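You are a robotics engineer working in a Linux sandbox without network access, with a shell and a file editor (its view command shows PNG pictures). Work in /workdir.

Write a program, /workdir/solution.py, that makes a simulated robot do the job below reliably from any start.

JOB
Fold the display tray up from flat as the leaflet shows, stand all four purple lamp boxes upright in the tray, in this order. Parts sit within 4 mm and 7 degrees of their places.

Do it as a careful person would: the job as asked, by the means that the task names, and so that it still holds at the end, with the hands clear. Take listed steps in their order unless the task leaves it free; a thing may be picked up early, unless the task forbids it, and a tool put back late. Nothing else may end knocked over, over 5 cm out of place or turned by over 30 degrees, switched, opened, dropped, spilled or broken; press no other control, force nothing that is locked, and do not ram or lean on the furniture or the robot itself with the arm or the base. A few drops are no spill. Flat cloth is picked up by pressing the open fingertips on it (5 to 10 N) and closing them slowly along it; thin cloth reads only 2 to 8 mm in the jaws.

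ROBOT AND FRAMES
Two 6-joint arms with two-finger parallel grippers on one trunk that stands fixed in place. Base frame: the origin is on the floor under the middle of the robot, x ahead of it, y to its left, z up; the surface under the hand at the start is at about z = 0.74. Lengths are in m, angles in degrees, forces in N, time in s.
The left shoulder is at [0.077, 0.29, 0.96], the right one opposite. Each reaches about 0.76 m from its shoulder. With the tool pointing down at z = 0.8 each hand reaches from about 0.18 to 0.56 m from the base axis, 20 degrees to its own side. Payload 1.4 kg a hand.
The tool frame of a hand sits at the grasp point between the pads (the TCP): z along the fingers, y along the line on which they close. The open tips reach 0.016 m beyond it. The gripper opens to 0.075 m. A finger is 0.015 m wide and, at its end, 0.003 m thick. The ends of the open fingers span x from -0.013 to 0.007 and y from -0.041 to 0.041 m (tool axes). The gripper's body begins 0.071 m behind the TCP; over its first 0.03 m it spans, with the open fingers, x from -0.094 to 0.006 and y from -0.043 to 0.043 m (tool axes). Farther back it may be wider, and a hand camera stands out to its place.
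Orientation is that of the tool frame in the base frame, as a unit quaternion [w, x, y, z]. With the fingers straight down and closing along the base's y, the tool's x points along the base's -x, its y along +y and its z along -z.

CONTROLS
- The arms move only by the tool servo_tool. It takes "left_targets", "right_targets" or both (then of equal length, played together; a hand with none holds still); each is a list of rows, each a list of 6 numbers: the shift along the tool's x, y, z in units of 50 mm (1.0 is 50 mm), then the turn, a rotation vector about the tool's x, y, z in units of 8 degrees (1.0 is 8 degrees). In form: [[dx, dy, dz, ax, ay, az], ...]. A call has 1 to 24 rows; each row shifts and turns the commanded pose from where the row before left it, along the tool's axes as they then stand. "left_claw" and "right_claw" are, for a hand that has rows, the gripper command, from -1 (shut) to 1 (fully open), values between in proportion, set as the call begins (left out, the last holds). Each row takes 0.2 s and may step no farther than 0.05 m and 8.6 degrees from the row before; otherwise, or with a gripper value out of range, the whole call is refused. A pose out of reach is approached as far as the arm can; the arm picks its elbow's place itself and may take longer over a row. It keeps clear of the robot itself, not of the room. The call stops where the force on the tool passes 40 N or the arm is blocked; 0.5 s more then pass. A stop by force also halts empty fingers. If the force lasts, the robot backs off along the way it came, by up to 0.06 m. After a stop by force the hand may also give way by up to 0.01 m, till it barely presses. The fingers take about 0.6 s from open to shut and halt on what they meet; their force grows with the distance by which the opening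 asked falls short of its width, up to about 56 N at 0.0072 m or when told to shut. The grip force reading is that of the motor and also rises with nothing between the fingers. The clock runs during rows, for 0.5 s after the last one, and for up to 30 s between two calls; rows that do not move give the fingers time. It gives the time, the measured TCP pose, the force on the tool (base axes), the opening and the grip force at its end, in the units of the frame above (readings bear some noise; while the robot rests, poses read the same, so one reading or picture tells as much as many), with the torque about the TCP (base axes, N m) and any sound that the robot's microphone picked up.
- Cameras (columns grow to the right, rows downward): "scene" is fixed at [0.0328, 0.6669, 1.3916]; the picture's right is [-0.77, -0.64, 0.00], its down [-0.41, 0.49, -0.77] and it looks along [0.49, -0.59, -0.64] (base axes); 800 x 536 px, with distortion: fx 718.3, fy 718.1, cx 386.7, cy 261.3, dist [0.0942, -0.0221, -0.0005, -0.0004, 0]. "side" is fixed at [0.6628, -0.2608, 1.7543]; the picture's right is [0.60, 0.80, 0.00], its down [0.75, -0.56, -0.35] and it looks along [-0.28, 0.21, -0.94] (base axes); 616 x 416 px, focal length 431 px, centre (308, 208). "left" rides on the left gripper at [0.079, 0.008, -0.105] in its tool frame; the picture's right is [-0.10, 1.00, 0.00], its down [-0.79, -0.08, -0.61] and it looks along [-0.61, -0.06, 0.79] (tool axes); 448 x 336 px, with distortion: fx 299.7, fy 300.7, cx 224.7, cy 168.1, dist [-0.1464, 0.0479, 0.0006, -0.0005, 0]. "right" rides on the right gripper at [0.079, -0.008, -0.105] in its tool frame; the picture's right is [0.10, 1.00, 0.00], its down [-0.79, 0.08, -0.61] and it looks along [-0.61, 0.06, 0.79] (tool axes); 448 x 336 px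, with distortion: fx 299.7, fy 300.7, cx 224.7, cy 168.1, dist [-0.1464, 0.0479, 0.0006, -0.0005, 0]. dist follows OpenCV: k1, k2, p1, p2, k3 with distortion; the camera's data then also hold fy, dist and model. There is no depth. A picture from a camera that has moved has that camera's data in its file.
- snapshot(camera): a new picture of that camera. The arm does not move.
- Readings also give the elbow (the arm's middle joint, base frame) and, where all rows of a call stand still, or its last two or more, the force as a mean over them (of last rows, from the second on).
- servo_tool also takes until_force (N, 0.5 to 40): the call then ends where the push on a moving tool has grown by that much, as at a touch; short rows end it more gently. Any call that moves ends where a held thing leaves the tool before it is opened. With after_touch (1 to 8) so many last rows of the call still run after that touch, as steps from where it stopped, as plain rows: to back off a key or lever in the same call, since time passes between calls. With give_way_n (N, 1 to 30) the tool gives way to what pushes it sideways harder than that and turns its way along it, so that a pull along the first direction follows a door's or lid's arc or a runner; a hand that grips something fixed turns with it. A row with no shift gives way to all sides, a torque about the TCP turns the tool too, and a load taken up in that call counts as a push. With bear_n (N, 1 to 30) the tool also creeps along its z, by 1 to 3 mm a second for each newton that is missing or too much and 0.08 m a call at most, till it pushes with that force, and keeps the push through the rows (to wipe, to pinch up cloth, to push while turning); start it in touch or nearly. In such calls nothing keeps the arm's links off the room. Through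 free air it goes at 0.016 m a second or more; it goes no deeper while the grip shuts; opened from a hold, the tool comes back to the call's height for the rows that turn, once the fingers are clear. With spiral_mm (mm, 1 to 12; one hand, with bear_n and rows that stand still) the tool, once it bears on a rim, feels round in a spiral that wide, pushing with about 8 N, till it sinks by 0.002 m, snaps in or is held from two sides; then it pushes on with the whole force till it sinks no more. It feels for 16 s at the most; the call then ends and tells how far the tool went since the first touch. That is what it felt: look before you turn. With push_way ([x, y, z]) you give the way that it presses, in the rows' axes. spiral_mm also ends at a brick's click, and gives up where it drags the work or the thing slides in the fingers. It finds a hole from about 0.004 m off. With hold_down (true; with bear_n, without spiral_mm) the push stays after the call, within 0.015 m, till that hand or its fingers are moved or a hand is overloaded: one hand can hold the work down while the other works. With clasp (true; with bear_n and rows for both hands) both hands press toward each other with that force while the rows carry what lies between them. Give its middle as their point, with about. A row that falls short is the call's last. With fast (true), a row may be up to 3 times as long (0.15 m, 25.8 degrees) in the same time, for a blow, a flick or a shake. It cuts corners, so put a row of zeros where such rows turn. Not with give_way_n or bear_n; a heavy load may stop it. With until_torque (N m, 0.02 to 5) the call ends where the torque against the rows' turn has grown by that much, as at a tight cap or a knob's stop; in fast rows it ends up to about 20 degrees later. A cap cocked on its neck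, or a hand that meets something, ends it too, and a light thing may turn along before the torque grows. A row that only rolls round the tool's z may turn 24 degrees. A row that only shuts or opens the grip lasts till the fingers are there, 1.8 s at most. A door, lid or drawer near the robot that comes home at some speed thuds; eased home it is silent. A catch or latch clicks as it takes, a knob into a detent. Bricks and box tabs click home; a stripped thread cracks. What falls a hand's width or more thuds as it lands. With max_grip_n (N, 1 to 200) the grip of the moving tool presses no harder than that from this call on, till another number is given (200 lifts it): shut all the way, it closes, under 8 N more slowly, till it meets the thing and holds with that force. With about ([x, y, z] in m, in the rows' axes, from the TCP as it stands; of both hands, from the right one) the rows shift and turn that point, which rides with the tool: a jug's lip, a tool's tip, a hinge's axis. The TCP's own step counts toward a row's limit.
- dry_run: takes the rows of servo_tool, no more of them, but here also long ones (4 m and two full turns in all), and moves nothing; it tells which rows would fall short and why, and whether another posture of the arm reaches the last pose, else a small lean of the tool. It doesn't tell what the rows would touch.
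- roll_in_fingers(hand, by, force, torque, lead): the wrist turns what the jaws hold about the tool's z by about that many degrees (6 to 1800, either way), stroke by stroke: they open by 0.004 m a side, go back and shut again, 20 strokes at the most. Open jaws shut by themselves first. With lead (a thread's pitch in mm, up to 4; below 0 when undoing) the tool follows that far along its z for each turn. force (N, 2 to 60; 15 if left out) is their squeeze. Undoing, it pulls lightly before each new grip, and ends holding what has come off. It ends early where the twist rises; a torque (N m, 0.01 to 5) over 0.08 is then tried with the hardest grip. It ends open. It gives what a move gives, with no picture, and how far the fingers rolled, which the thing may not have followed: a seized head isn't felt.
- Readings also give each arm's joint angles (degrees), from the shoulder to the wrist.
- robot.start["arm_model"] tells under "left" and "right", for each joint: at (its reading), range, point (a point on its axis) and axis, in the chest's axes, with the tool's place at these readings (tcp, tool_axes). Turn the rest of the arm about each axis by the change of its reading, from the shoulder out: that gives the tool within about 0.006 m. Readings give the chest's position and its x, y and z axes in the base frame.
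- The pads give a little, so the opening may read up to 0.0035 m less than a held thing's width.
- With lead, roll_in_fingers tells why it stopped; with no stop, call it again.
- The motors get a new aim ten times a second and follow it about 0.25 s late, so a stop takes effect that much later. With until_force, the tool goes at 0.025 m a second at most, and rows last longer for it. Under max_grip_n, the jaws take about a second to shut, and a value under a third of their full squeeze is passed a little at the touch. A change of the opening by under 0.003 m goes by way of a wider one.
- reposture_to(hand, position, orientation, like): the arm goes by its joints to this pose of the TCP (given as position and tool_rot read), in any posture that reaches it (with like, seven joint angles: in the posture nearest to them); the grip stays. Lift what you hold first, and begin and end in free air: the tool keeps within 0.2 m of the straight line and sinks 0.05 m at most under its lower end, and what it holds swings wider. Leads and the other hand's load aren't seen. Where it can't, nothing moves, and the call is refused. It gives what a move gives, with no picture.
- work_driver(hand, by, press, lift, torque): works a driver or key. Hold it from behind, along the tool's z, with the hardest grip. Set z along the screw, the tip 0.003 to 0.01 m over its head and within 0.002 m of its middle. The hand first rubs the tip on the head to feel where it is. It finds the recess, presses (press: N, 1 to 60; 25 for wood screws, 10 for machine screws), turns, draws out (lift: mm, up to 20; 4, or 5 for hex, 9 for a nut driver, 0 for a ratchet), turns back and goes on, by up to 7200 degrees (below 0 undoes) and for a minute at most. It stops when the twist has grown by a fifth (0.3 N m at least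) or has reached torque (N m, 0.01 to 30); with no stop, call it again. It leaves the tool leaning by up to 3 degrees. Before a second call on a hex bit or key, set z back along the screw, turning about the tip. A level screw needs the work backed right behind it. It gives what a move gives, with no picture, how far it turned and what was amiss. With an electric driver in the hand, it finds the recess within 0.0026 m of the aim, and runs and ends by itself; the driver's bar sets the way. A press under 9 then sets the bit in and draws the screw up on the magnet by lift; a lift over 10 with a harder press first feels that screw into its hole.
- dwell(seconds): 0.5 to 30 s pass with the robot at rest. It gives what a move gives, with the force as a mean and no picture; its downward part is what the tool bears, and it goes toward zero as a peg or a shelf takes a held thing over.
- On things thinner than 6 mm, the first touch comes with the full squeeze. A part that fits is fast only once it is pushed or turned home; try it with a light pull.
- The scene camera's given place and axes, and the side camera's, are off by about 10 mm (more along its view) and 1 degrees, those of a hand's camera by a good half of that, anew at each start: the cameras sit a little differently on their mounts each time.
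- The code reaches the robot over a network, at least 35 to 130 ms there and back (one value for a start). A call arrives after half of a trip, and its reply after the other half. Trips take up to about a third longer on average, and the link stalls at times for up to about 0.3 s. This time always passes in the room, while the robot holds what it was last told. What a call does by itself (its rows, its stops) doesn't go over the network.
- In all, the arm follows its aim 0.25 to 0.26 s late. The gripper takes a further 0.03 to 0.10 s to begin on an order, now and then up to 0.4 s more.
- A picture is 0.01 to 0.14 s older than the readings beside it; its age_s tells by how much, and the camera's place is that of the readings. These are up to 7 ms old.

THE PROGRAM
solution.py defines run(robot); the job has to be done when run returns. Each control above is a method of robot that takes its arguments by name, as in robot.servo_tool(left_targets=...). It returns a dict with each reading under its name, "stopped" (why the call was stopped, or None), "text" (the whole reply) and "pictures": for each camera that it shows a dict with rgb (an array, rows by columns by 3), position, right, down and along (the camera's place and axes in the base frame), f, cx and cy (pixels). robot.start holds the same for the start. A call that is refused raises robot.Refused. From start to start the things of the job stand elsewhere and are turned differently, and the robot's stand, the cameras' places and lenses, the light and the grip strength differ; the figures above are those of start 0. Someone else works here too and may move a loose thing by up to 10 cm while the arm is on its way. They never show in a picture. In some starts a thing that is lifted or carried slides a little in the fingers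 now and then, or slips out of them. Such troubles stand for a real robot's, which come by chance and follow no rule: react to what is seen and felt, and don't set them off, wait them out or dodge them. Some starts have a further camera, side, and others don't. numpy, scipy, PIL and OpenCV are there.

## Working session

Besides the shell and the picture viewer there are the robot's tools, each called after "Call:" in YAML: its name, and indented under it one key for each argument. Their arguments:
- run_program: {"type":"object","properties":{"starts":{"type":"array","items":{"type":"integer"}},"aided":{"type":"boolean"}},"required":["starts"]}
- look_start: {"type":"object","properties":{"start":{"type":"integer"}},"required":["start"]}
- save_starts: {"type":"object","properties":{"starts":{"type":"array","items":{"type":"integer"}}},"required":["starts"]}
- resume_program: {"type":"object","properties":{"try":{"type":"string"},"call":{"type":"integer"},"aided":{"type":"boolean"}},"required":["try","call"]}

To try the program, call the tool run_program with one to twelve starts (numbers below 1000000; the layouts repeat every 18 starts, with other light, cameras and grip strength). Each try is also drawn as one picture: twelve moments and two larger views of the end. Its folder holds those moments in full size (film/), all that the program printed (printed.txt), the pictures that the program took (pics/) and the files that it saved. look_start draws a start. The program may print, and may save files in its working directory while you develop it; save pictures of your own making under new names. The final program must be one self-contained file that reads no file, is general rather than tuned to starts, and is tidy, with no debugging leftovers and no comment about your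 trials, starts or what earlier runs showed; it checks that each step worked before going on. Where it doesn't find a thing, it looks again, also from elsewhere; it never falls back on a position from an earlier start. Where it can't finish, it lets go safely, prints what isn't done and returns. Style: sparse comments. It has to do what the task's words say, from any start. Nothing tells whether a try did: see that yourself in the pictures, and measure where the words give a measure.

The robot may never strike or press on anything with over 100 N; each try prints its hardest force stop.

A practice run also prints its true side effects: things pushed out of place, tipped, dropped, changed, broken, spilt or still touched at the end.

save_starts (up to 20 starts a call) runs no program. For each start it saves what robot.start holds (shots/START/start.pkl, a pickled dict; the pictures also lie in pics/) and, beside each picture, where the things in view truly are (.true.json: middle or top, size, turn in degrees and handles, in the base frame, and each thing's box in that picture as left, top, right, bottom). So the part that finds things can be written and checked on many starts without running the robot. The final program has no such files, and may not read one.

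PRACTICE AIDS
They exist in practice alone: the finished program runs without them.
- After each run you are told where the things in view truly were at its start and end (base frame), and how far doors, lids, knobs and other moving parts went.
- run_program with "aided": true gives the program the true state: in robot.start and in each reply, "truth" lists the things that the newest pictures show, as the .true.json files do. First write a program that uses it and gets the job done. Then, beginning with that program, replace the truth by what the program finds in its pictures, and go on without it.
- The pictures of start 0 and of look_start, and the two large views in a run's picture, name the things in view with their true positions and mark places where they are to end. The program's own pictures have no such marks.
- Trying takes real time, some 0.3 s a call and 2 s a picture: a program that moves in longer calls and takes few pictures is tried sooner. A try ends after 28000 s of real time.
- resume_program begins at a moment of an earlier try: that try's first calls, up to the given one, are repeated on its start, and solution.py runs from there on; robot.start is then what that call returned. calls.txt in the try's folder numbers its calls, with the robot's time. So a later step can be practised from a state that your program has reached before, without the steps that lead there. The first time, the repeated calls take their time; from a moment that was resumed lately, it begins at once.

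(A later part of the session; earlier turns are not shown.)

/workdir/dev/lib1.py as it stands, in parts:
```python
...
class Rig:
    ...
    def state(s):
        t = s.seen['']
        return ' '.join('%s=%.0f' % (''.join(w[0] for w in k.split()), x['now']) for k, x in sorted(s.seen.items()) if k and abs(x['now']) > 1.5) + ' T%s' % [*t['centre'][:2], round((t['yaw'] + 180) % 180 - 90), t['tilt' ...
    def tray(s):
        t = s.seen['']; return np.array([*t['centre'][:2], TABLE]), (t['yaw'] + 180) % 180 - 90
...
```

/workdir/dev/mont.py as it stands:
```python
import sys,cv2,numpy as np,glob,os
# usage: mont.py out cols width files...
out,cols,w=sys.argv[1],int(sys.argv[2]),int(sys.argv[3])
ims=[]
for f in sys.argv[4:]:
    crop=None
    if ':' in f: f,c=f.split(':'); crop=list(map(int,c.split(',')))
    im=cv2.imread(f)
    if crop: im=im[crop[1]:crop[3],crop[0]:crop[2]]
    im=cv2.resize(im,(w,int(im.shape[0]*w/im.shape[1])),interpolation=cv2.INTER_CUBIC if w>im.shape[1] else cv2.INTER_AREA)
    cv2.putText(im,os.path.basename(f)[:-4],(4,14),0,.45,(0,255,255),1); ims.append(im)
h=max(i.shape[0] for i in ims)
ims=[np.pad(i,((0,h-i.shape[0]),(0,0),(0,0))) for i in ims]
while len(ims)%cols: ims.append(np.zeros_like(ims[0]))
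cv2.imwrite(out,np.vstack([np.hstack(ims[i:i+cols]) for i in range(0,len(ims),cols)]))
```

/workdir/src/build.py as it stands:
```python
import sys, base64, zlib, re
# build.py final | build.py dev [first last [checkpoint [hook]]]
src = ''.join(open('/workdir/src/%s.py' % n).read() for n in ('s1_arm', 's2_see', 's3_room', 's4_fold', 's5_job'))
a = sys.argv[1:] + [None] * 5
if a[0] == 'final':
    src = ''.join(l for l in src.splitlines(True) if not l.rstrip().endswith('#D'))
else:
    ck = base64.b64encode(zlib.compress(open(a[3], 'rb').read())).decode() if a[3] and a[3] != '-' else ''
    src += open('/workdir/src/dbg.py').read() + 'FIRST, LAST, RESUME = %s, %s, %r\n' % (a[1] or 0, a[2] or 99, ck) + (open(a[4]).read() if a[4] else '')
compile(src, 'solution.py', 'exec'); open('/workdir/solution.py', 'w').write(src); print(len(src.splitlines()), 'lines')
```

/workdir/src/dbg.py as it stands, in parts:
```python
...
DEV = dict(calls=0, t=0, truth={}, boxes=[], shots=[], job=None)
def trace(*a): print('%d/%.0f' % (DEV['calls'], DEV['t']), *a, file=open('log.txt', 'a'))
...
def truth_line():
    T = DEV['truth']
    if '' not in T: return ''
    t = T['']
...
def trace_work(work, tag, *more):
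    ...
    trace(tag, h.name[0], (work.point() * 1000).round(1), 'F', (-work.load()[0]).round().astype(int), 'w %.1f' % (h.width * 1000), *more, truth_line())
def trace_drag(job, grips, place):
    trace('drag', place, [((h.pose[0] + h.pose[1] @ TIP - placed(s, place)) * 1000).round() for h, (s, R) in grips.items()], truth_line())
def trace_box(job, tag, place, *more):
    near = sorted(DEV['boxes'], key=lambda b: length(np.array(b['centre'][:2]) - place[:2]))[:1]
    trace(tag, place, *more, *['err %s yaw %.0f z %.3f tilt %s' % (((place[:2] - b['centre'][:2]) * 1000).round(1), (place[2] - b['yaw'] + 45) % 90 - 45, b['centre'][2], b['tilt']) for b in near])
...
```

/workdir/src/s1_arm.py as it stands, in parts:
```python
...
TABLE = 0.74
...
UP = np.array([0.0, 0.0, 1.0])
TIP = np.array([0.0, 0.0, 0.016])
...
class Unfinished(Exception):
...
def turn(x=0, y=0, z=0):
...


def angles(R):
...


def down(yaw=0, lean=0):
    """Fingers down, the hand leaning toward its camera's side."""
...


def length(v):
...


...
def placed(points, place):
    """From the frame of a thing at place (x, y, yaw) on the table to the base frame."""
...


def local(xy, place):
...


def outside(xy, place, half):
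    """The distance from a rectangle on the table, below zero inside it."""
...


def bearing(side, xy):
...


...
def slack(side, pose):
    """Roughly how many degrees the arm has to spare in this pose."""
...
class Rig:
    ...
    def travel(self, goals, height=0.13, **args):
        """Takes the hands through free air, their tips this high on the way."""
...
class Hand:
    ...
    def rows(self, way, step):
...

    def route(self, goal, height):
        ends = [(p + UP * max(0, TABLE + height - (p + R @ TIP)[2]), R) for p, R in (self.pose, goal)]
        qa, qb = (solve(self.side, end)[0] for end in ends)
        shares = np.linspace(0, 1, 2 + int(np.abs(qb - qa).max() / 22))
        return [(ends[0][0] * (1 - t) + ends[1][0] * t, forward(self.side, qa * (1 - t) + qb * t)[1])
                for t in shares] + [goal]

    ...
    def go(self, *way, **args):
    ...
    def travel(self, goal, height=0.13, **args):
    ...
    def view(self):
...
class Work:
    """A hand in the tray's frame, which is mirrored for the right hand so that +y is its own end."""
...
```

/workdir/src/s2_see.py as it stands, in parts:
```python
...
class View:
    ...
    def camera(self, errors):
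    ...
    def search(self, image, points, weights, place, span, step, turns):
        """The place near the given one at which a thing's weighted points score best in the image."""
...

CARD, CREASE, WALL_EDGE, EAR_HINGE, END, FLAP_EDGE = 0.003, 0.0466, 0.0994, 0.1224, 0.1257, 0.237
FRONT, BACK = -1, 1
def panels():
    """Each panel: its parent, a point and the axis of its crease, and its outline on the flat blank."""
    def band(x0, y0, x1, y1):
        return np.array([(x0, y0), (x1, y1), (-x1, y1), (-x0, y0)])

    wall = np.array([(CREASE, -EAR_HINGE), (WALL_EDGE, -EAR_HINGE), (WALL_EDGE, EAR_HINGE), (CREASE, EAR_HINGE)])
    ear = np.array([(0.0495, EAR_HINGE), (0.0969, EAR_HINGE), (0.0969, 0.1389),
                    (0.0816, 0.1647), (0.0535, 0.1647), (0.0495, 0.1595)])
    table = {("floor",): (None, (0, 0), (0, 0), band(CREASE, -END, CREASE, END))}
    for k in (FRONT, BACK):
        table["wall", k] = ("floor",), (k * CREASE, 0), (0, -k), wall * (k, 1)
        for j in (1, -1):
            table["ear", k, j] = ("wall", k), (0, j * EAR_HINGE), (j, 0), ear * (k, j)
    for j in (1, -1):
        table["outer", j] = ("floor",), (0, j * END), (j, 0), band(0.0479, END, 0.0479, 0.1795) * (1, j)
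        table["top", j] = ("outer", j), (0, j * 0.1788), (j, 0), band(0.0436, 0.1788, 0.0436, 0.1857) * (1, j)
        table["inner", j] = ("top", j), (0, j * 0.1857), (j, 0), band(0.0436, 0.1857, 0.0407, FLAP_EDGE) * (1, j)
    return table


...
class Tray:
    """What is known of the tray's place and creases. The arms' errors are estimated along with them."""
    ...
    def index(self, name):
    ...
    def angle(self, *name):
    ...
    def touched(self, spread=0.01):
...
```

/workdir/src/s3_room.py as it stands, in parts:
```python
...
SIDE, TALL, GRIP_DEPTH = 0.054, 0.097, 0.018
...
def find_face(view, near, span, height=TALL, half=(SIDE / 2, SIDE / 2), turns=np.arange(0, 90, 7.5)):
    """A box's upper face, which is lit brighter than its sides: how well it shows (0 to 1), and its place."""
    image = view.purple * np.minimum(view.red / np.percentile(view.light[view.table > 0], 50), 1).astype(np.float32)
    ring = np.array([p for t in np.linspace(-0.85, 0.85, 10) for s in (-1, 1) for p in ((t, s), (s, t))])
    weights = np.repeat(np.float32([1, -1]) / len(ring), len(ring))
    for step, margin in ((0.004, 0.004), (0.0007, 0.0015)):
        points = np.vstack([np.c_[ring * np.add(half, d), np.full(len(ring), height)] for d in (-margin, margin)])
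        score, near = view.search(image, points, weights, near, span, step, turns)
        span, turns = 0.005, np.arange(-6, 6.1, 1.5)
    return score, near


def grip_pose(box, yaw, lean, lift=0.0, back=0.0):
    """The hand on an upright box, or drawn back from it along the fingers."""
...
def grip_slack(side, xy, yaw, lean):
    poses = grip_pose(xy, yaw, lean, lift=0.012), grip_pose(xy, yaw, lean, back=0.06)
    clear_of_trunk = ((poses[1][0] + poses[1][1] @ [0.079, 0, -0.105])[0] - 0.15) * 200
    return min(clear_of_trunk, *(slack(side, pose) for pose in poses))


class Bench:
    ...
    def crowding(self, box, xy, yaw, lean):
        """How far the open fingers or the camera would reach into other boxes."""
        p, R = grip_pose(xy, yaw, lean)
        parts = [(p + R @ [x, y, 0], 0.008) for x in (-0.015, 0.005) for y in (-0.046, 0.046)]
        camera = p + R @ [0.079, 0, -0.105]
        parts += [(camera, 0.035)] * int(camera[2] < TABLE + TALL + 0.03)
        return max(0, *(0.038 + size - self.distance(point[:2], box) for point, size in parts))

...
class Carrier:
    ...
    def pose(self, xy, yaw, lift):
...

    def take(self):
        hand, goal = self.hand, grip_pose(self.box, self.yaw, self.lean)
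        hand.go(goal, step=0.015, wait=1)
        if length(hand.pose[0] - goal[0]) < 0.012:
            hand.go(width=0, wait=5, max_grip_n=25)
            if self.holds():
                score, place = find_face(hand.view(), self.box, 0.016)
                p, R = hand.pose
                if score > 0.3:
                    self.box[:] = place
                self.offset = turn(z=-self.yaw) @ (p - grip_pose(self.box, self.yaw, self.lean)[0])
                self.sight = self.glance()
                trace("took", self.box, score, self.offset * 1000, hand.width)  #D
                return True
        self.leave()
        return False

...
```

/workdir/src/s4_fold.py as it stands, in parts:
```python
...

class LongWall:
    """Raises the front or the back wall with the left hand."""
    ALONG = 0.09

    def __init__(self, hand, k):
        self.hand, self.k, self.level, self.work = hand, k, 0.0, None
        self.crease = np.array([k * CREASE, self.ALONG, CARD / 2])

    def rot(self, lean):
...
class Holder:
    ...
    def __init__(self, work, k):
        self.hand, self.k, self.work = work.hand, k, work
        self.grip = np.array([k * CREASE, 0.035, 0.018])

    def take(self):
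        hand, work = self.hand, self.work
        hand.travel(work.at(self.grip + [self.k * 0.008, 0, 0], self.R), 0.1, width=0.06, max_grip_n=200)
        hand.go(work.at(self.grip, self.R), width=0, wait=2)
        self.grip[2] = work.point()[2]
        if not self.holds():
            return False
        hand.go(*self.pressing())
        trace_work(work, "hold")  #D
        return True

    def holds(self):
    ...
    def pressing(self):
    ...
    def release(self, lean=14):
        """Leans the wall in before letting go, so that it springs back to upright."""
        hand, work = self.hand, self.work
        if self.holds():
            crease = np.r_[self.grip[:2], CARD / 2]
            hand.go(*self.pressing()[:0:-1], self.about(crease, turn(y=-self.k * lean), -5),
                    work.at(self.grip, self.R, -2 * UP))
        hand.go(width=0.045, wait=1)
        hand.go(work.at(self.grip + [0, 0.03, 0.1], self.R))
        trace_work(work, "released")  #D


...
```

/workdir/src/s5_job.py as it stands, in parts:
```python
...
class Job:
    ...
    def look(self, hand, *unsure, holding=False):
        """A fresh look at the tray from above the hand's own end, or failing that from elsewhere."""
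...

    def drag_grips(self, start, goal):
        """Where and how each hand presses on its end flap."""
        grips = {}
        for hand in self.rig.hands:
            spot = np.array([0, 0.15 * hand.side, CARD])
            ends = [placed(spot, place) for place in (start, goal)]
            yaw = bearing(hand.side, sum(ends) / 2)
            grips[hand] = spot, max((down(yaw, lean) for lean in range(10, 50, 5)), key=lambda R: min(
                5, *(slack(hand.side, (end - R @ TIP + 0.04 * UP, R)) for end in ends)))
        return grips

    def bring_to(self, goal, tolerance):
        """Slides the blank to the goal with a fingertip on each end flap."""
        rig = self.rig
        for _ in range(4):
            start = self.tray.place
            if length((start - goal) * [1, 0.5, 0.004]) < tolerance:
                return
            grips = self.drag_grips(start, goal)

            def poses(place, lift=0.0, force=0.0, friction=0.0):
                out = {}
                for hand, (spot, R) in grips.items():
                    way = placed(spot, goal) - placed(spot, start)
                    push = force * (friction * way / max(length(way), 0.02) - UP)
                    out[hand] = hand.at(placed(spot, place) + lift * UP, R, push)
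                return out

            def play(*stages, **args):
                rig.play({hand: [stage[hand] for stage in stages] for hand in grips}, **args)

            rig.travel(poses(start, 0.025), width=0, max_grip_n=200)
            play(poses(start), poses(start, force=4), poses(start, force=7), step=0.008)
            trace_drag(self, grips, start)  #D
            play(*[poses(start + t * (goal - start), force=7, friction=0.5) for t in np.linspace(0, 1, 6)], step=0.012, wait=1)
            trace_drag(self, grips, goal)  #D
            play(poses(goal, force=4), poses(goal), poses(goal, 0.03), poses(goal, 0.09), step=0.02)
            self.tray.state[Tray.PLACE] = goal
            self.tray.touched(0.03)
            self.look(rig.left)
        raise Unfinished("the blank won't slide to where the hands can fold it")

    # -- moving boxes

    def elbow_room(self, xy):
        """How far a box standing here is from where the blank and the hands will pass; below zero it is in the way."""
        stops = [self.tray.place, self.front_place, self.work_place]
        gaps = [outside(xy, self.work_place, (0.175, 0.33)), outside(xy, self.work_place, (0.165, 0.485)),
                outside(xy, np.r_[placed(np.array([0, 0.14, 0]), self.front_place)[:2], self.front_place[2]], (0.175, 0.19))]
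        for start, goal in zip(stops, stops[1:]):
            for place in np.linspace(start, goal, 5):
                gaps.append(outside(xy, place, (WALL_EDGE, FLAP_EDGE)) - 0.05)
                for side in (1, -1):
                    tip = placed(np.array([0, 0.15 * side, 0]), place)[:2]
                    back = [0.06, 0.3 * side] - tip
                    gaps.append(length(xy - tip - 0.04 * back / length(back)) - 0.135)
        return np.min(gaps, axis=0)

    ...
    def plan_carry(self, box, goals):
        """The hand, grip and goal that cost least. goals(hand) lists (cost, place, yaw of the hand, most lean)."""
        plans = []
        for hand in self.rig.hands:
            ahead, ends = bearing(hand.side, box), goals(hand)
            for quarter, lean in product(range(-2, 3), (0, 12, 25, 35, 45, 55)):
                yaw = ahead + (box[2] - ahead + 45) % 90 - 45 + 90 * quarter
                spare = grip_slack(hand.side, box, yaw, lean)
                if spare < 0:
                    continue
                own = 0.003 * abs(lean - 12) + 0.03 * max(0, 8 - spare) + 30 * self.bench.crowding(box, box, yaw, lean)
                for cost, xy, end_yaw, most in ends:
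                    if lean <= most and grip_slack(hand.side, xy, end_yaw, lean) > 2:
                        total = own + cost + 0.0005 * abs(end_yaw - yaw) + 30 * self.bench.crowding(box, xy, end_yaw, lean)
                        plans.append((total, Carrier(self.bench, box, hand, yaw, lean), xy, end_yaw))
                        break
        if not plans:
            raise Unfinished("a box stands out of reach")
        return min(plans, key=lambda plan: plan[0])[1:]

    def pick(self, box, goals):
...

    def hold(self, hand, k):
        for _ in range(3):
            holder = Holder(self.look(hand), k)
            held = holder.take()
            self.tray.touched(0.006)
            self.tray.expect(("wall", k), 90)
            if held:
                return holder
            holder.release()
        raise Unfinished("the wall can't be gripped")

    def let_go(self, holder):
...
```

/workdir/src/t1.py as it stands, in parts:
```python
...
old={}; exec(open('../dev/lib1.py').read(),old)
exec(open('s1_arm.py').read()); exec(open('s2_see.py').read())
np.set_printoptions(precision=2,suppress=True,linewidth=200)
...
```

```bash
cd /workdir/runs; cut -c1-200 037_start0/log.txt | grep -v "^10/" ; echo; grep -v "^10/.* fit" 037_start12/log.txt | cut -c1-200 | tail -22; echo; grep -v " fit" 037_start9/log.txt | cut -c1-180 | head -44
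```

```text
0/0 ===== finding the blank and the boxes |  T[0.508, -0.009, 14, 0] [0. 0. 0. 0. 0. 0. 0. 0. 0.] [0. 0. 0. 0. 0. 0. 0. 0. 0.]
17/17 mount left [-0.043 13.046  6.096 -0.443]
17/17 mount right [-6.717  6.258  3.996  0.509]
17/17 discover [(658, array([ 0.484,  0.   , 12.   ])), (552, array([ 0.484,  0.012, 12.   ])), (474, array([0.556, 0.012, 6.   ])), (472, array([ 0.532,  0.012, 12.   ]))]
17/17 fit l sur 1 hits 184 sh 0.99  [0.511 -0.014 12.9] |  T[0.508, -0.009, 14, 0]
17/17 fit l sur 5 hits 245 sh 0.98  [0.512 -0.010 14.3] |  T[0.508, -0.009, 14, 0]
17/17 fit r sur 7 hits 122 sh 0.98  [0.509 -0.013 13.6] |  T[0.508, -0.009, 14, 0]
17/17 fit r sur 3 hits 108 sh 0.94  [0.506 -0.016 13.4] |  T[0.508, -0.009, 14, 0]
17/17 fit r sur 3 hits 136 sh 0.99  [0.504 -0.018 13.1] |  T[0.508, -0.009, 14, 0]
17/17 fit l sur 2 hits 89 sh 0.99  [0.505 -0.019 13.1] |  T[0.508, -0.009, 14, 0]
17/17 box score 0.40 [ 0.35 -0.14]
17/17 box score 0.36 [ 0.525 -0.425]
17/17 box score 0.34 [0.565 0.355]
17/17 box score 0.30 [0.41  0.395]
17/17 edge 0.29500000000000015 [ 0.456  0.    20.   ] [0.395 0.    0.   ]
17/17 ===== clearing room to work |  T[0.508, -0.009, 14, 0] [-0.9 -0.3 -0.2 -0.7 -1.  -0.6 -0.7 -0.8 -0.4] [-0.2  0.5  0.1  2.3 -3.1 -0.6  0.4 -0.   0.1]
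20/33 face 0.59 [ 0.499 -0.426 15.   ] err [-12.1 -15.7] yaw -2 z 0.788 tilt 0
20/33 plan right yaw 15 lean 12 (array([ 0.505, -0.505]), np.float64(-24.73430252905246))
22/35 face 0.46 [ 0.497 -0.426 16.5  ] err [-14.  -16.4] yaw -0 z 0.788 tilt 0
26/40 took [ 0.497 -0.426 16.5  ] 0.22560962 [ 0.675 -0.333  2.12 ] 0.0528
32/47 parked 0.58 [  0.509  -0.501 -24.734] True err [-14.4 -16.1] yaw -1 z 0.788 tilt 0
35/53 face 0.89 [ 0.394  0.386 67.5  ] err [ 4.  -7.7] yaw -0 z 0.788 tilt 0
35/53 plan left yaw 68 lean 12 (array([0.415, 0.5  ]), np.float64(29.396052854943374))
37/56 face 0.74 [ 0.396  0.384 66.   ] err [  6.1 -10.3] yaw -2 z 0.788 tilt 0
41/60 took [ 0.393  0.384 66.   ] 0.32053772 [ 0.805 -2.649  1.885] 0.0528
47/68 parked 0.68 [ 0.416  0.501 29.396] True err [ 6.5 -7.2] yaw -2 z 0.788 tilt 0
50/74 face 0.70 [ 0.347 -0.151 27.   ] err [-9.6 -5.6] yaw -1 z 0.788 tilt 0
50/74 plan right yaw 27 lean 12 (array([ 0.58, -0.34]), np.float64(-4.3987053549954895))
52/76 face 0.51 [ 0.347 -0.153 27.   ] err [-9.6 -8.2] yaw -1 z 0.788 tilt 0
56/80 took [ 0.347 -0.153 27.   ] 0.2133069 [1.632 0.768 0.818] 0.0528
62/90 parked 0.34 [ 0.595 -0.331 -2.899] True err [ 24.1 -12.1] yaw 0 z 0.788 tilt 0
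77/107 box score 0.36 [ 0.535 -0.515]
77/107 box score 0.35 [0.565 0.355]
77/107 box score 0.28 [ 0.585 -0.34 ]
77/107 box score 0.26 [0.4   0.485]
80/113 fit r sur 13 hits 140 sh 0.80  [0.509 -0.017 13.4] |  T[0.508, -0.009, 14, 0]
83/120 fit l sur 5 hits 165 sh 0.87  [0.508 -0.018 13.2] |  T[0.508, -0.009, 14, 0]
83/120 ===== raising the front wall |  T[0.508, -0.009, 14, 0] [-0.7 -0.1 -0.4 -1.  -0.8 -0.7 -0.7 -0.8 -0.4] [-0.1  1.1 -0.5  3.1 -3.4 -0.5  0.1 -0.1 -0.1]
85/126 drag [ 0.508 -0.018 13.247] [array([-1., -1.,  1.]), array([-3., -2., -5.])] |  T[0.508, -0.009, 14, 0]
86/129 drag [ 0.456  0.    20.   ] [array([16., -5.,  1.]), array([-1., -3., -5.])] |  T[0.493, -0.003, 16, 0]
90/137 fit l sur 2 hits 177 sh 0.98  [0.492 -0.012 15.2] |  T[0.492, -0.003, 16, 0]
92/143 drag [ 0.492 -0.012 15.178] [array([-1., -1.,  1.]), array([-3., -4., -5.])] |  T[0.492, -0.003, 16, 0]
93/146 drag [ 0.456  0.    20.   ] [array([16., -5.,  1.]), array([ 1., -5., -5.])] |  T[0.482, 0.001, 17, 0]
97/153 fit l sur 1 hits 176 sh 0.99  [0.482 -0.008 16.2] |  T[0.482, 0.001, 17, 0]
99/160 drag [ 0.482 -0.008 16.244] [array([-0.,  0.,  1.]), array([-2., -3., -5.])] |  T[0.482, 0.001, 17, 0]
100/162 drag [ 0.456  0.    20.   ] [array([14., -4.,  1.]), array([ 2., -5., -5.])] |  T[0.475, 0.003, 18, 0]
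104/170 fit l sur 1 hits 173 sh 0.99  [0.475 -0.006 16.9] |  T[0.475, 0.003, 18, 0]
106/175 drag [ 0.475 -0.006 16.916] [array([-1.,  0.,  1.]), array([-4., -4., -5.])] |  T[0.475, 0.003, 18, 0]
107/178 drag [ 0.456  0.    20.   ] [array([16., -3.,  1.]), array([ 5., -9., -5.])] |  T[0.474, 0.004, 18, 0]
111/185 fit l sur 0 hits 176 sh 0.98  [0.474 -0.005 17.3] |  T[0.474, 0.004, 18, 0]
111/185 ===== end |  T[0.474, 0.004, 18, 0] [-0.7 -0.1 -0.3 -0.9 -0.9 -0.7 -0.7 -0.8 -0.4] [-0.1  1.1 -0.5  3.1 -3.4 -0.5  0.1 -0.1 -0.1]

32/48 parked 0.60 [ 0.563  0.271 -2.834] True err [ 9.4 -5.4] yaw -1 z 0.788 tilt 0
35/54 face 0.56 [ 0.27  -0.245 72.   ] err [ 5.4 -1.4] yaw 1 z 0.788 tilt 0
35/54 plan right yaw -18 lean 0 (array([ 0.265, -0.505]), np.float64(-44.99999999999996))
37/56 face 0.47 [ 0.272 -0.245 70.5  ] err [ 6.8 -1.4] yaw -0 z 0.788 tilt 0
41/61 took [ 0.272 -0.245 70.5  ] 0.29864672 [ 0.346 -0.301 -0.999] 0.0525
47/70 parked 0.68 [  0.268  -0.504 -45.   ] True err [ 5.1 -2.3] yaw -1 z 0.788 tilt 0
49/74 fit r sur 1 hits 152 sh 0.98  [0.441 -0.173 -20.3] |  T[0.434, -0.17, -20, 0]
52/80 fit l sur 16 hits 182 sh 0.98  [0.442 -0.177 -21.0] |  T[0.434, -0.17, -20, 0]
52/80 ===== raising the front wall |  T[0.434, -0.17, -20, 0] [-0.   0.5 -0.7 -2.  -0.1 -2.3  0.2  0.7 -0.2] [-0.3 -0.1 -0.6 -1.2 -0.6 -1.  -0.3 -0.4 -0.3]
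54/86 drag [  0.442  -0.177 -20.977] [array([-3.,  0.,  1.]), array([ 2., -2.,  0.])] |  T[0.434, -0.17, -20, 0]
56/92 drag [0.36 0.   5.  ] [array([ 1., -3., -4.]), array([  0., -17.,   1.])] |  T[0.422, -0.125, -18, 0]
60/100 fit l sur 10 hits 119 sh 0.96 MOVED  [0.429 -0.131 -19.0] |  T[0.422, -0.124, -18, 0]
62/106 drag [  0.429  -0.131 -19.001] [array([-2., -0., -0.]), array([ 1., -1.,  0.])] |  T[0.422, -0.124, -18, 0]
63/112 drag [0.36 0.   5.  ] [array([ 9., -7., -3.]), array([ -2., -19.,   1.])] |  T[0.41, -0.093, -14, 0]
67/119 fit l sur 6 hits 153 sh 0.99 MOVED  [0.419 -0.100 -15.4] |  T[0.41, -0.093, -14, 0]
69/125 drag [  0.419  -0.1   -15.376] [array([-2., -1.,  0.]), array([ 1., -2.,  0.])] |  T[0.41, -0.093, -14, 0]
70/130 drag [0.36 0.   5.  ] [array([11., -9., -3.]), array([ -2., -15.,   1.])] |  T[0.397, -0.062, -10, 0]
74/137 fit l sur 11 hits 213 sh 0.99  [0.407 -0.070 -11.0] |  T[0.397, -0.062, -10, 0]
76/143 drag [  0.407  -0.07  -11.034] [array([-3., -2., -0.]), array([ 1., -1.,  0.])] |  T[0.397, -0.062, -10, 0]
77/147 drag [0.36 0.   5.  ] [array([  8., -10.,  -3.]), array([ -0., -15.,   1.])] |  T[0.385, -0.036, -6, 0]
81/154 fit l sur 5 hits 246 sh 0.97  [0.395 -0.042 -6.6] |  T[0.385, -0.036, -6, 0]
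81/154 ===== end |  T[0.385, -0.036, -6, 0] [-0.1  0.6 -1.2 -2.  -0.2 -2.3  0.1  0.7 -0.1] [-0.4 -0.1 -0.6 -1.2 -0.6 -1.  -0.3 -0.4 -0.3]

0/0 ===== finding the blank and the boxes |  T[0.382, -0.144, 21, 0] [0. 0. 0. 0. 0. 0. 0. 0. 0.] [0. 0. 0. 0. 0. 0. 0. 0. 0.]
17/17 mount left [ 2.264  0.34   5.892 -0.028]
17/17 mount right [0.951 4.669 0.469 0.17 ]
17/17 discover [(724, array([ 0.376, -0.156, 18.   ])), (673, array([ 0.376, -0.156, 18.   ])), (543, array([ 0.388, -0.156, 18.   ])), (470, array([ 0.376, -0.156, 18.   ]))]
17/17 box score 0.42 [0.29 0.24]
17/17 box score 0.37 [ 0.235 -0.18 ]
17/17 box score 0.36 [0.205 0.11 ]
17/17 box score 0.28 [ 0.63 -0.34]
17/17 edge 0.14500000000000005 [0.36 0.   5.  ] [0.37 0.   0.  ]
17/17 ===== clearing room to work |  T[0.382, -0.144, 21, 0] [ 0.5  0.4  0.4  2.3  0.2 -0.6 -0.1 -0.6 -0.1] [ 0.5 -0.3 -0.2  0.5  0.8 -1.8  0.2 -0.6 -0. ]
20/32 face 0.65 [ 0.279  0.247 72.   ] err [-10.6   1.3] yaw 2 z 0.788 tilt 0
20/32 plan left yaw 72 lean 12 (array([0.55, 0.35]), np.float64(5.826342029555884))
22/36 face 0.68 [  0.279   0.244 160.5  ] err [-10.6  -2. ] yaw 0 z 0.788 tilt 0
26/40 took [  0.275   0.244 160.5  ] 0.34105486 [ 1.624 -2.642  0.355] 0.0527
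32/49 parked 0.48 [0.553 0.349 7.326] True err [-13.4   6.2] yaw 1 z 0.788 tilt 0
35/54 face 0.84 [ 0.231 -0.185 40.5  ] err [-4.   1.3] yaw 0 z 0.788 tilt 0
35/54 plan right yaw 130 lean 12 (array([ 0.25 , -0.505]), np.float64(-47.17474411461001))
37/59 face 0.75 [ 0.233 -0.185 39.   ] err [-2.1  1.3] yaw -1 z 0.788 tilt 0
41/63 took [ 0.233 -0.187 40.5  ] 0.3760695 [ 2.133 -2.316 -0.559] 0.0521
48/75 parked 0.52 [  0.251  -0.504 -45.675] True err [1.7 0.3] yaw 1 z 0.788 tilt 0
51/82 face 0.58 [ 0.205  0.123 48.   ] err [-11.   -4.3] yaw 1 z 0.788 tilt 0
51/82 plan left yaw -132 lean 12 (array([0.565, 0.245]), np.float64(-6.215635899702552))
53/86 face 0.63 [ 0.206  0.124 46.5  ] err [-9.8 -2.9] yaw -0 z 0.788 tilt 0
54/87   EXTRA left hand out of reach, approached as far as the arm can row 3 (row 3: the arm would meet the robot's body; short by 0.007 m and 0.0 degrees)
72/109 box score 0.38 [ 0.27  -0.505]
72/109 box score 0.35 [0.2  0.12]
72/109 box score 0.30 [0.575 0.355]
72/109 box score 0.25 [ 0.625 -0.34 ]
75/114 face 0.55 [ 0.205  0.123 46.5  ] err [-11.3  -3.7] yaw -0 z 0.788 tilt 0
75/114 plan left yaw -134 lean 12 (array([0.565, 0.245]), np.float64(-6.215635899702552))
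77/118 face 0.63 [ 0.206  0.124 46.5  ] err [-10.1  -3. ] yaw -0 z 0.788 tilt 0
78/119   EXTRA left hand out of reach, approached as far as the arm can row 4 (row 4: the arm would meet the robot's body; short by 0.009 m and 0.0 degrees)
96/141 box score 0.39 [ 0.27  -0.505]
96/141 box score 0.34 [0.205 0.115]
96/141 box score 0.30 [0.575 0.355]
96/141 box score 0.26 [ 0.625 -0.34 ]
99/146 face 0.53 [ 0.205  0.122 46.5  ] err [-11.   -4.7] yaw -0 z 0.788 tilt 0
99/146 plan left yaw -134 lean 12 (array([0.565, 0.245]), np.float64(-6.215635899702552))
101/150 face 0.62 [ 0.206  0.124 48.   ] err [-10.3  -2.8] yaw 1 z 0.788 tilt 0
102/152   EXTRA left hand out of reach, approached as far as the arm can row 3 (row 3: the arm would meet the robot's body; short by 0.007 m and 0.0 degrees)
120/173 box score 0.39 [ 0.27  -0.505]
120/173 box score 0.34 [0.205 0.115]
120/173 box score 0.30 [0.58  0.355]
120/173 box score 0.24 [ 0.625 -0.34 ]
```

```bash
cd /workdir/runs/037_start0/pics; ls *.png | tr '\n' ' '; python3 /workdir/dev/mont.py /workdir/tmp/a.png 4 448 020_*.png 022_*.png 025_*.png 026_*.png 032_*.png 035_*.png 040_*.png 062_*.png
```

```text
000_left.png 000_right.png 000_scene.png 000_side.png 004_left.png 005_right.png 008_left.png 009_right.png 011_left.png 012_right.png 015_left.png 016_right.png 018_left.png 019_right.png 023_right.png 026_right.png 029_right.png 030_right.png 037_right.png 041_left.png 044_left.png 047_left.png 048_left.png 055_left.png 059_right.png 061_right.png 065_right.png 066_right.png 073_right.png 076_left.png 077_right.png 079_left.png 080_right.png 083_left.png 084_right.png 086_left.png 087_right.png 090_left.png 091_right.png 094_right.png 099_left.png 108_left.png 117_left.png 125_left.png 134_left.png [ WARN:0@0.008] global loadsave.cpp:275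 findDecoder imread_('020_*.png'): can't open/read file: check file path/integrity
Traceback (most recent call last):
  File "/workdir/dev/mont.py", line 10, in <module>
    im=cv2.resize(im,(w,int(im.shape[0]*w/im.shape[1])),interpolation=cv2.INTER_CUBIC if w>im.shape[1] else cv2.INTER_AREA)
                            ^^^^^^^^
AttributeError: 'NoneType' object has no attribute 'shape'
```

View /workdir/tmp/a.png

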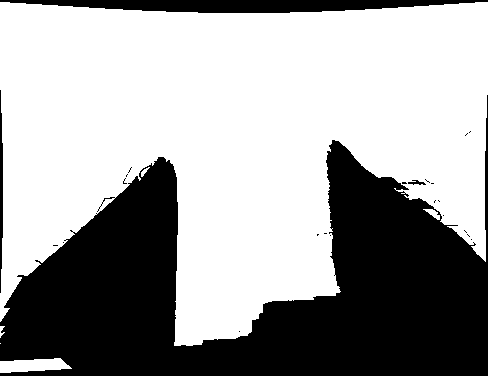

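```bash
cd /workdir/runs/037_start0; head -24 calls.txt | cut -c1-150; cd pics; python3 /workdir/dev/mont.py /workdir/tmp/a.png 4 448 023_*.png 026_*.png 029_*.png 037_*.png 041_*.png 047_*.png 061_*.png 073_*.png
```

```text
1 2.2 s servo_tool
2 3.0 s reposture_to
3 3.7 s reposture_to
4 3.8 s snapshot
5 3.8 s snapshot
6 7.0 s servo_tool
7 7.1 s snapshot
8 7.1 s snapshot
9 9.7 s servo_tool
10 9.7 s snapshot
11 9.8 s snapshot
12 12.8 s servo_tool
13 12.8 s snapshot
14 12.9 s snapshot
15 17.2 s servo_tool
16 17.3 s snapshot
17 17.3 s snapshot
18 28.1 s servo_tool
19 32.6 s servo_tool
20 32.7 s snapshot
21 34.9 s servo_tool
22 34.9 s snapshot
23 36.5 s servo_tool
24 39.5 s servo_tool
```

View /workdir/tmp/a.png

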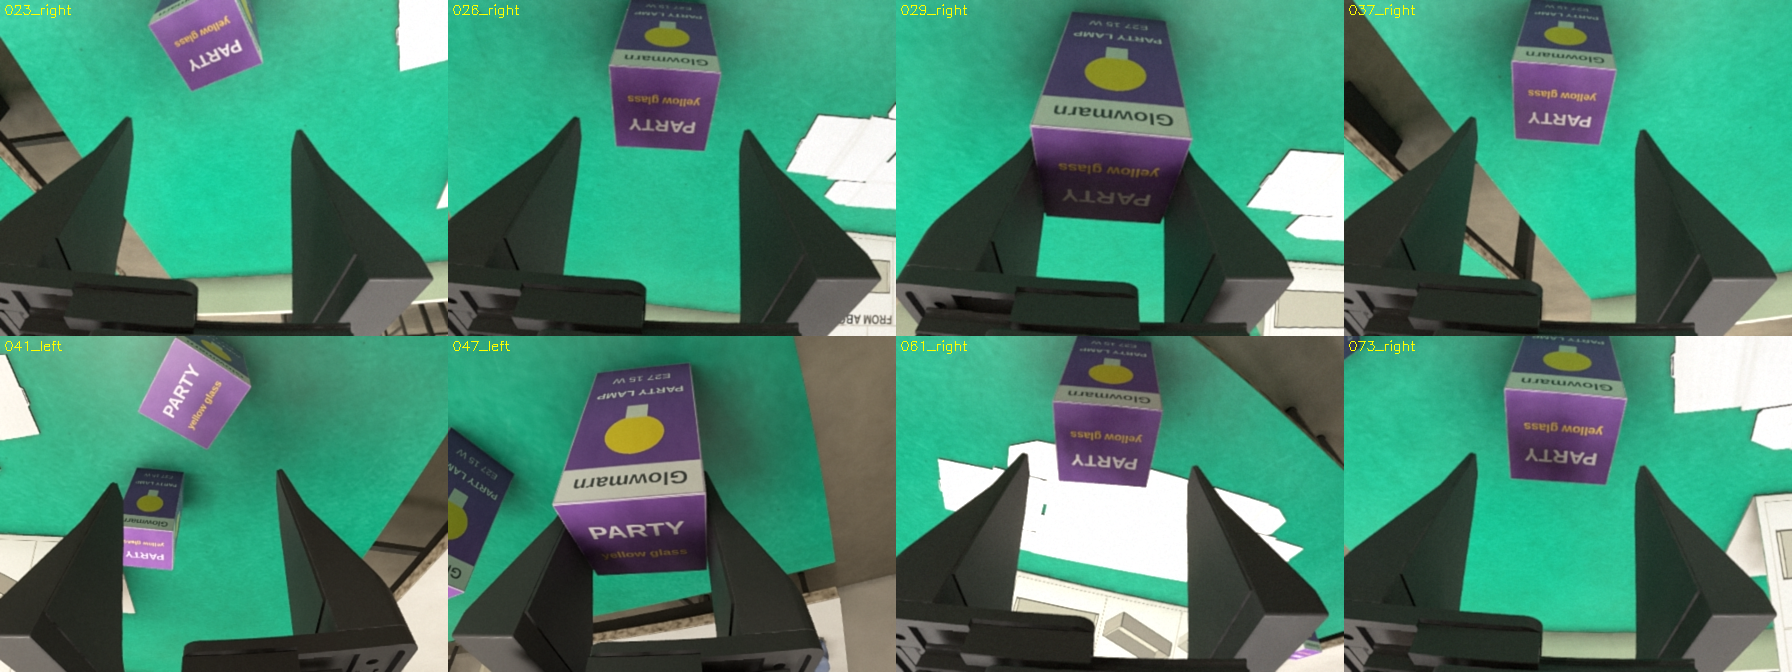

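```bash
cd /workdir/src && python3 - <<'E'
import re
def sub(f,a,b,n=1):
    s=open(f).read(); assert s.count(a)>=1,(f,a); open(f,'w').write(s.replace(a,b) if n==0 else s.replace(a,b,n))
sub('s3_room.py','''    """A box's upper face, which is lit brighter than its sides: how well it shows (0 to 1), and its place."""
    image = view.purple * np.minimum(view.red / np.percentile(view.light[view.table > 0], 50), 1).astype(np.float32)
''','''    """A box's upper face, a purple patch of known size: how well it shows (0 to 1), and its place."""
''')
sub('s3_room.py','''    for step, margin in ((0.004, 0.004), (0.0007, 0.0015)):
        points = np.vstack([np.c_[ring * np.add(half, d), np.full(len(ring), height)] for d in (-margin, margin)])
        score, near = view.search(image, points, weights, near, span, step, turns)
        span, turns = 0.005, np.arange(-6, 6.1, 1.5)
    return score, near
''','''
    def points(margin):
        return np.vstack([np.c_[ring * np.add(half, d), np.full(len(ring), height)] for d in (-margin, margin)])

    score, near = view.search(view.purple, points(0.003), weights, near, span, 0.003, turns)
    soft = cv2.GaussianBlur(view.purple, (0, 0), 1.5)
    return score, view.search(soft, points(0.0015), weights, near, 0.004, 0.0007, np.arange(-6, 6.1, 1.5))[1]
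''')
sub('s3_room.py','''    poses = grip_pose(xy, yaw, lean, lift=0.012), grip_pose(xy, yaw, lean, back=0.06)
    clear_of_trunk = ((poses[1][0] + poses[1][1] @ [0.079, 0, -0.105])[0] - 0.15) * 200
    return min(clear_of_trunk, *(slack(side, pose) for pose in poses))
''','''    return min(slack(side, grip_pose(xy, yaw, lean, lift=0.012)), slack(side, grip_pose(xy, yaw, lean, back=0.06)))
''')
sub('s3_room.py','''        camera = p + R @ [0.079, 0, -0.105]
        parts += [(camera, 0.035)] * int(camera[2] < TABLE + TALL + 0.03)
''','''        for spot, size in (([0.079, 0, -0.105], 0.03), ([-0.07, 0.02, -0.095], 0.035), ([-0.07, -0.02, -0.095], 0.035)):
            parts += [(p + R @ spot, size)] * int((p + R @ spot)[2] < TABLE + TALL + size)
''')
sub('s1_arm.py','''    def route(self, goal, height):''','''    def clears_trunk(self, *way):
        rows, (p, R) = [], self.aim
        for q, Q in map(self.command, way):
            rows.append(np.r_[R.T @ (q - p) / 0.05, angles(R.T @ Q) / 8].tolist())
            p, R = q, Q
        text = self.rig.robot.dry_run(**{self.name + "_targets": rows})["text"]
        trace_dry(text)  #D
        return "body" not in text

    def route(self, goal, height):''')
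sub('s5_job.py','''(0, 12, 25, 35, 45, 55)):
                yaw''','''(-25, -12, 0, 12, 25, 35, 45, 55)):
                yaw''')
sub('s5_job.py','''        if not plans:
            raise Unfinished("a box stands out of reach")
        return min(plans, key=lambda plan: plan[0])[1:]
''','''        for _, carrier, xy, end_yaw in sorted(plans, key=lambda plan: plan[0]):
            way = [grip_pose(at, yaw, carrier.lean, back=back)
                   for at, yaw in ((box, carrier.yaw), (xy, end_yaw)) for back in (0.06, 0)]
            if min(box[0], xy[0]) > 0.3 or carrier.hand.clears_trunk(*way):
                return carrier, xy, end_yaw
        raise Unfinished("a box stands out of reach")
''')
s=open('s5_job.py').read()
a=s.index('    def drag_grips'); b=s.index('    # -- moving boxes')
s=s[:a]+'''    def bring_to(self, goal, tolerance):
        for _ in range(6):
            if length((self.tray.place - goal) * [1, 0.5, 0.004]) < tolerance:
                return
            if self.tray.angle("wall", FRONT) > 55:
                holder = self.hold(self.rig.left, FRONT, press=False)
                holder.shift(goal)
                self.let_go(holder)
            else:
                push_blank(self.rig, self.tray.place, goal)
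            self.tray.state[Tray.PLACE] = goal
            self.tray.touched(0.03)
            self.look(self.rig.left)
        raise Unfinished("the tray won't slide to where the hands can work on it")

'''+s[b:]
s=s.replace('''    def hold(self, hand, k):''','''    def hold(self, hand, k, press=True):''').replace("held = holder.take()","held = holder.take(press)")
s=s.replace("tip = placed(np.array([0, 0.15 * side, 0]), place)[:2]","tip = placed(np.array([0, 0.18 * side, 0]), place)[:2]")
s=s.replace('''        stops = [self.tray.place, self.front_place, self.work_place]
        gaps = [outside(xy, self.work_place, (0.175, 0.33)), outside(xy, self.work_place, (0.165, 0.485)),
                outside(xy, np.r_[placed(np.array([0, 0.14, 0]), self.front_place)[:2], self.front_place[2]], (0.175, 0.19))]
        for start, goal in zip(stops, stops[1:]):
            for place in np.linspace(start, goal, 5):
                gaps.append(outside(xy, place, (WALL_EDGE, FLAP_EDGE)) - 0.05)
                for side in (1, -1):
                    tip = placed(np.array([0, 0.18 * side, 0]), place)[:2]
                    back = [0.06, 0.3 * side] - tip
                    gaps.append(length(xy - tip - 0.04 * back / length(back)) - 0.135)
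''','''        beside_front = np.r_[placed(np.array([0, 0.14, 0]), self.front_place)[:2], self.front_place[2]]
        gaps = [outside(xy, self.work_place, (0.175, 0.33)), outside(xy, self.work_place, (0.165, 0.485)),
                outside(xy, beside_front, (0.175, 0.19))]
        for place in np.linspace(self.tray.place, self.front_place, 6):
            gaps.append(outside(xy, place, (WALL_EDGE, FLAP_EDGE)) - 0.055)
            for side, k in blank_sides(self.tray.place, self.front_place).items():
                tip = placed(np.array([0.06 * k, 0.18 * side, 0]), place)[:2]
                gaps.append(length(xy - tip) - 0.14)
''')
open('s5_job.py','w').write(s)
sub('s4_fold.py','''class LongWall:''','''def blank_sides(start, goal):
    """For each end of the blank, the side from which it must be pushed."""
    ahead, spin = local(goal[:2], np.r_[start[:2], (start[2] + goal[2]) / 2])[0], np.radians(goal[2] - start[2])
    return {side: BACK if ahead < side * spin * 0.075 else FRONT for side in (1, -1)}


def push_blank(rig, start, goal):
    """Slides the blank with a fingertip in a notch at each end, between flap and ear."""
    sides, sideways, rots = blank_sides(start, goal), local(goal[:2], start)[1], {}

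    def notch(hand, place, gap=0.0):
        finger = np.abs(turn(z=place[2]).T @ rots.get(hand, down()))[:2, :2] @ [0.0075, 0.003]
        x, y = np.array([0.047, EAR_END + 0.006 * (sideways * hand.side > 0)]) + finger + gap
        return placed(np.array([x * sides[hand.side], y * hand.side, 0]), place)

    def stage(place, force, gap=0.0, lift=0.0, sliding=0.0):
        poses = {}
        for hand in rig.hands:
            way = notch(hand, goal) - notch(hand, start)
            push = force * (sliding * way / max(length(way), 0.02) - UP)
            poses[hand] = hand.at(notch(hand, place, gap) + lift * UP + lag[hand], rots[hand], push)
        return poses

    def play(*stages, **args):
        rig.play({hand: [poses[hand] for poses in stages] for hand in rig.hands}, **args)

    lag = {hand: np.zeros(3) for hand in rig.hands}
    for hand in rig.hands:
        ends = [notch(hand, place) + 0.03 * UP for place in (start, goal)]
        rots[hand] = max((down(bearing(hand.side, sum(ends) / 2), lean) for lean in range(0, 55, 5)),
                         key=lambda R: min(4, *(slack(hand.side, (end - R @ TIP, R)) for end in ends)))
    rig.travel(stage(start, 0, 0.008, 0.02), width=0, max_grip_n=200)
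    play(stage(start, 0, 0.008), stage(start, 4, 0.008), step=0.008)
    trace_drag(rig, {hand: notch(hand, start, 0.008) for hand in rig.hands}, [angles(R @ down().T) for R in rots.values()], sides)  #D
    play(*[stage(place, 4, sliding=0.7) for place in np.linspace(start, goal, 6)], step=0.012, wait=1)
    trace_drag(rig, {hand: notch(hand, goal) for hand in rig.hands})  #D
    for hand in rig.hands:
        p, R = hand.pose
        lag[hand] = np.clip(notch(hand, goal) - p - R @ TIP, -0.02, 0.02) * [1, 1, 0]
    play(stage(goal, 4, sliding=0.7), wait=1)
    trace_drag(rig, {hand: notch(hand, goal) for hand in rig.hands})  #D
    lag = {hand: np.zeros(3) for hand in rig.hands}
    play(stage(goal, 2, 0.004), stage(goal, 0, 0.008, 0.015), stage(goal, 0, 0.008, 0.09), step=0.02)


class LongWall:''')
sub('s4_fold.py','''    def take(self):''','''    def take(self, press):''')
sub('s4_fold.py','''        hand.go(*self.pressing())
        trace_work(work, "hold")  #D
        return True
''','''        if press:
            hand.go(*self.pressing())
        self.pressed = press
        trace_work(work, "hold")  #D
        return True

    def shift(self, goal):
        start = np.r_[self.work.origin[:2], angles(self.work.axes @ self.work.mirror)[2]]
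        way = [Work(self.hand, place).at(self.grip + 0.002 * UP, self.R) for place in np.linspace(start, goal, 5)]
        self.hand.go(*way, step=0.012, wait=1)
        self.work = Work(self.hand, goal)
''')
sub('s4_fold.py','''        self.hand, self.k, self.work = work.hand, k, work
''','''        self.hand, self.k, self.work, self.pressed = work.hand, k, work, False
''')
sub('s4_fold.py','''hand.go(*self.pressing()[:0:-1], self.about''','''hand.go(*self.pressing()[:0:-1] * self.pressed, self.about''')
sub('s2_see.py','CARD, CREASE, WALL_EDGE, EAR_HINGE, END, FLAP_EDGE = 0.003, 0.0466, 0.0994, 0.1224, 0.1257, 0.237','CARD, CREASE, WALL_EDGE = 0.003, 0.0466, 0.0994\nEAR_HINGE, END, EAR_END, FLAP_EDGE = 0.1224, 0.1257, 0.1647, 0.237')
sub('s2_see.py','(0.0816, 0.1647), (0.0535, 0.1647)','(0.0816, EAR_END), (0.0535, EAR_END)')
s=open('dbg.py').read()
a=s.index('def trace_drag'); b=s.index('def trace_box')
s=s[:a]+'''def trace_drag(rig, goals, *more):
    trace('drag', [((h.pose[0] + h.pose[1] @ TIP - g) * 1000).round() for h, g in goals.items()], *more, truth_line())
def trace_dry(text):
    DEV['calls'] += 1; trace('dry', text[:300].replace('\\n', ' '))
'''+s[b:]
open('dbg.py','w').write(s)
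E
cat > sub.py <<'E'
def sub(f,a,b,n=1):
    s=open(f).read(); assert s.count(a)>=1,(f,a); open(f,'w').write(s.replace(a,b) if n==0 else s.replace(a,b,n))
def cut(f,a,b,new):
    s=open(f).read(); i=s.index(a); j=s.index(b,i) if b else len(s); open(f,'w').write(s[:i]+new+s[j:])
E
python3 build.py dev 0 4
```

```text
1386 lines
```

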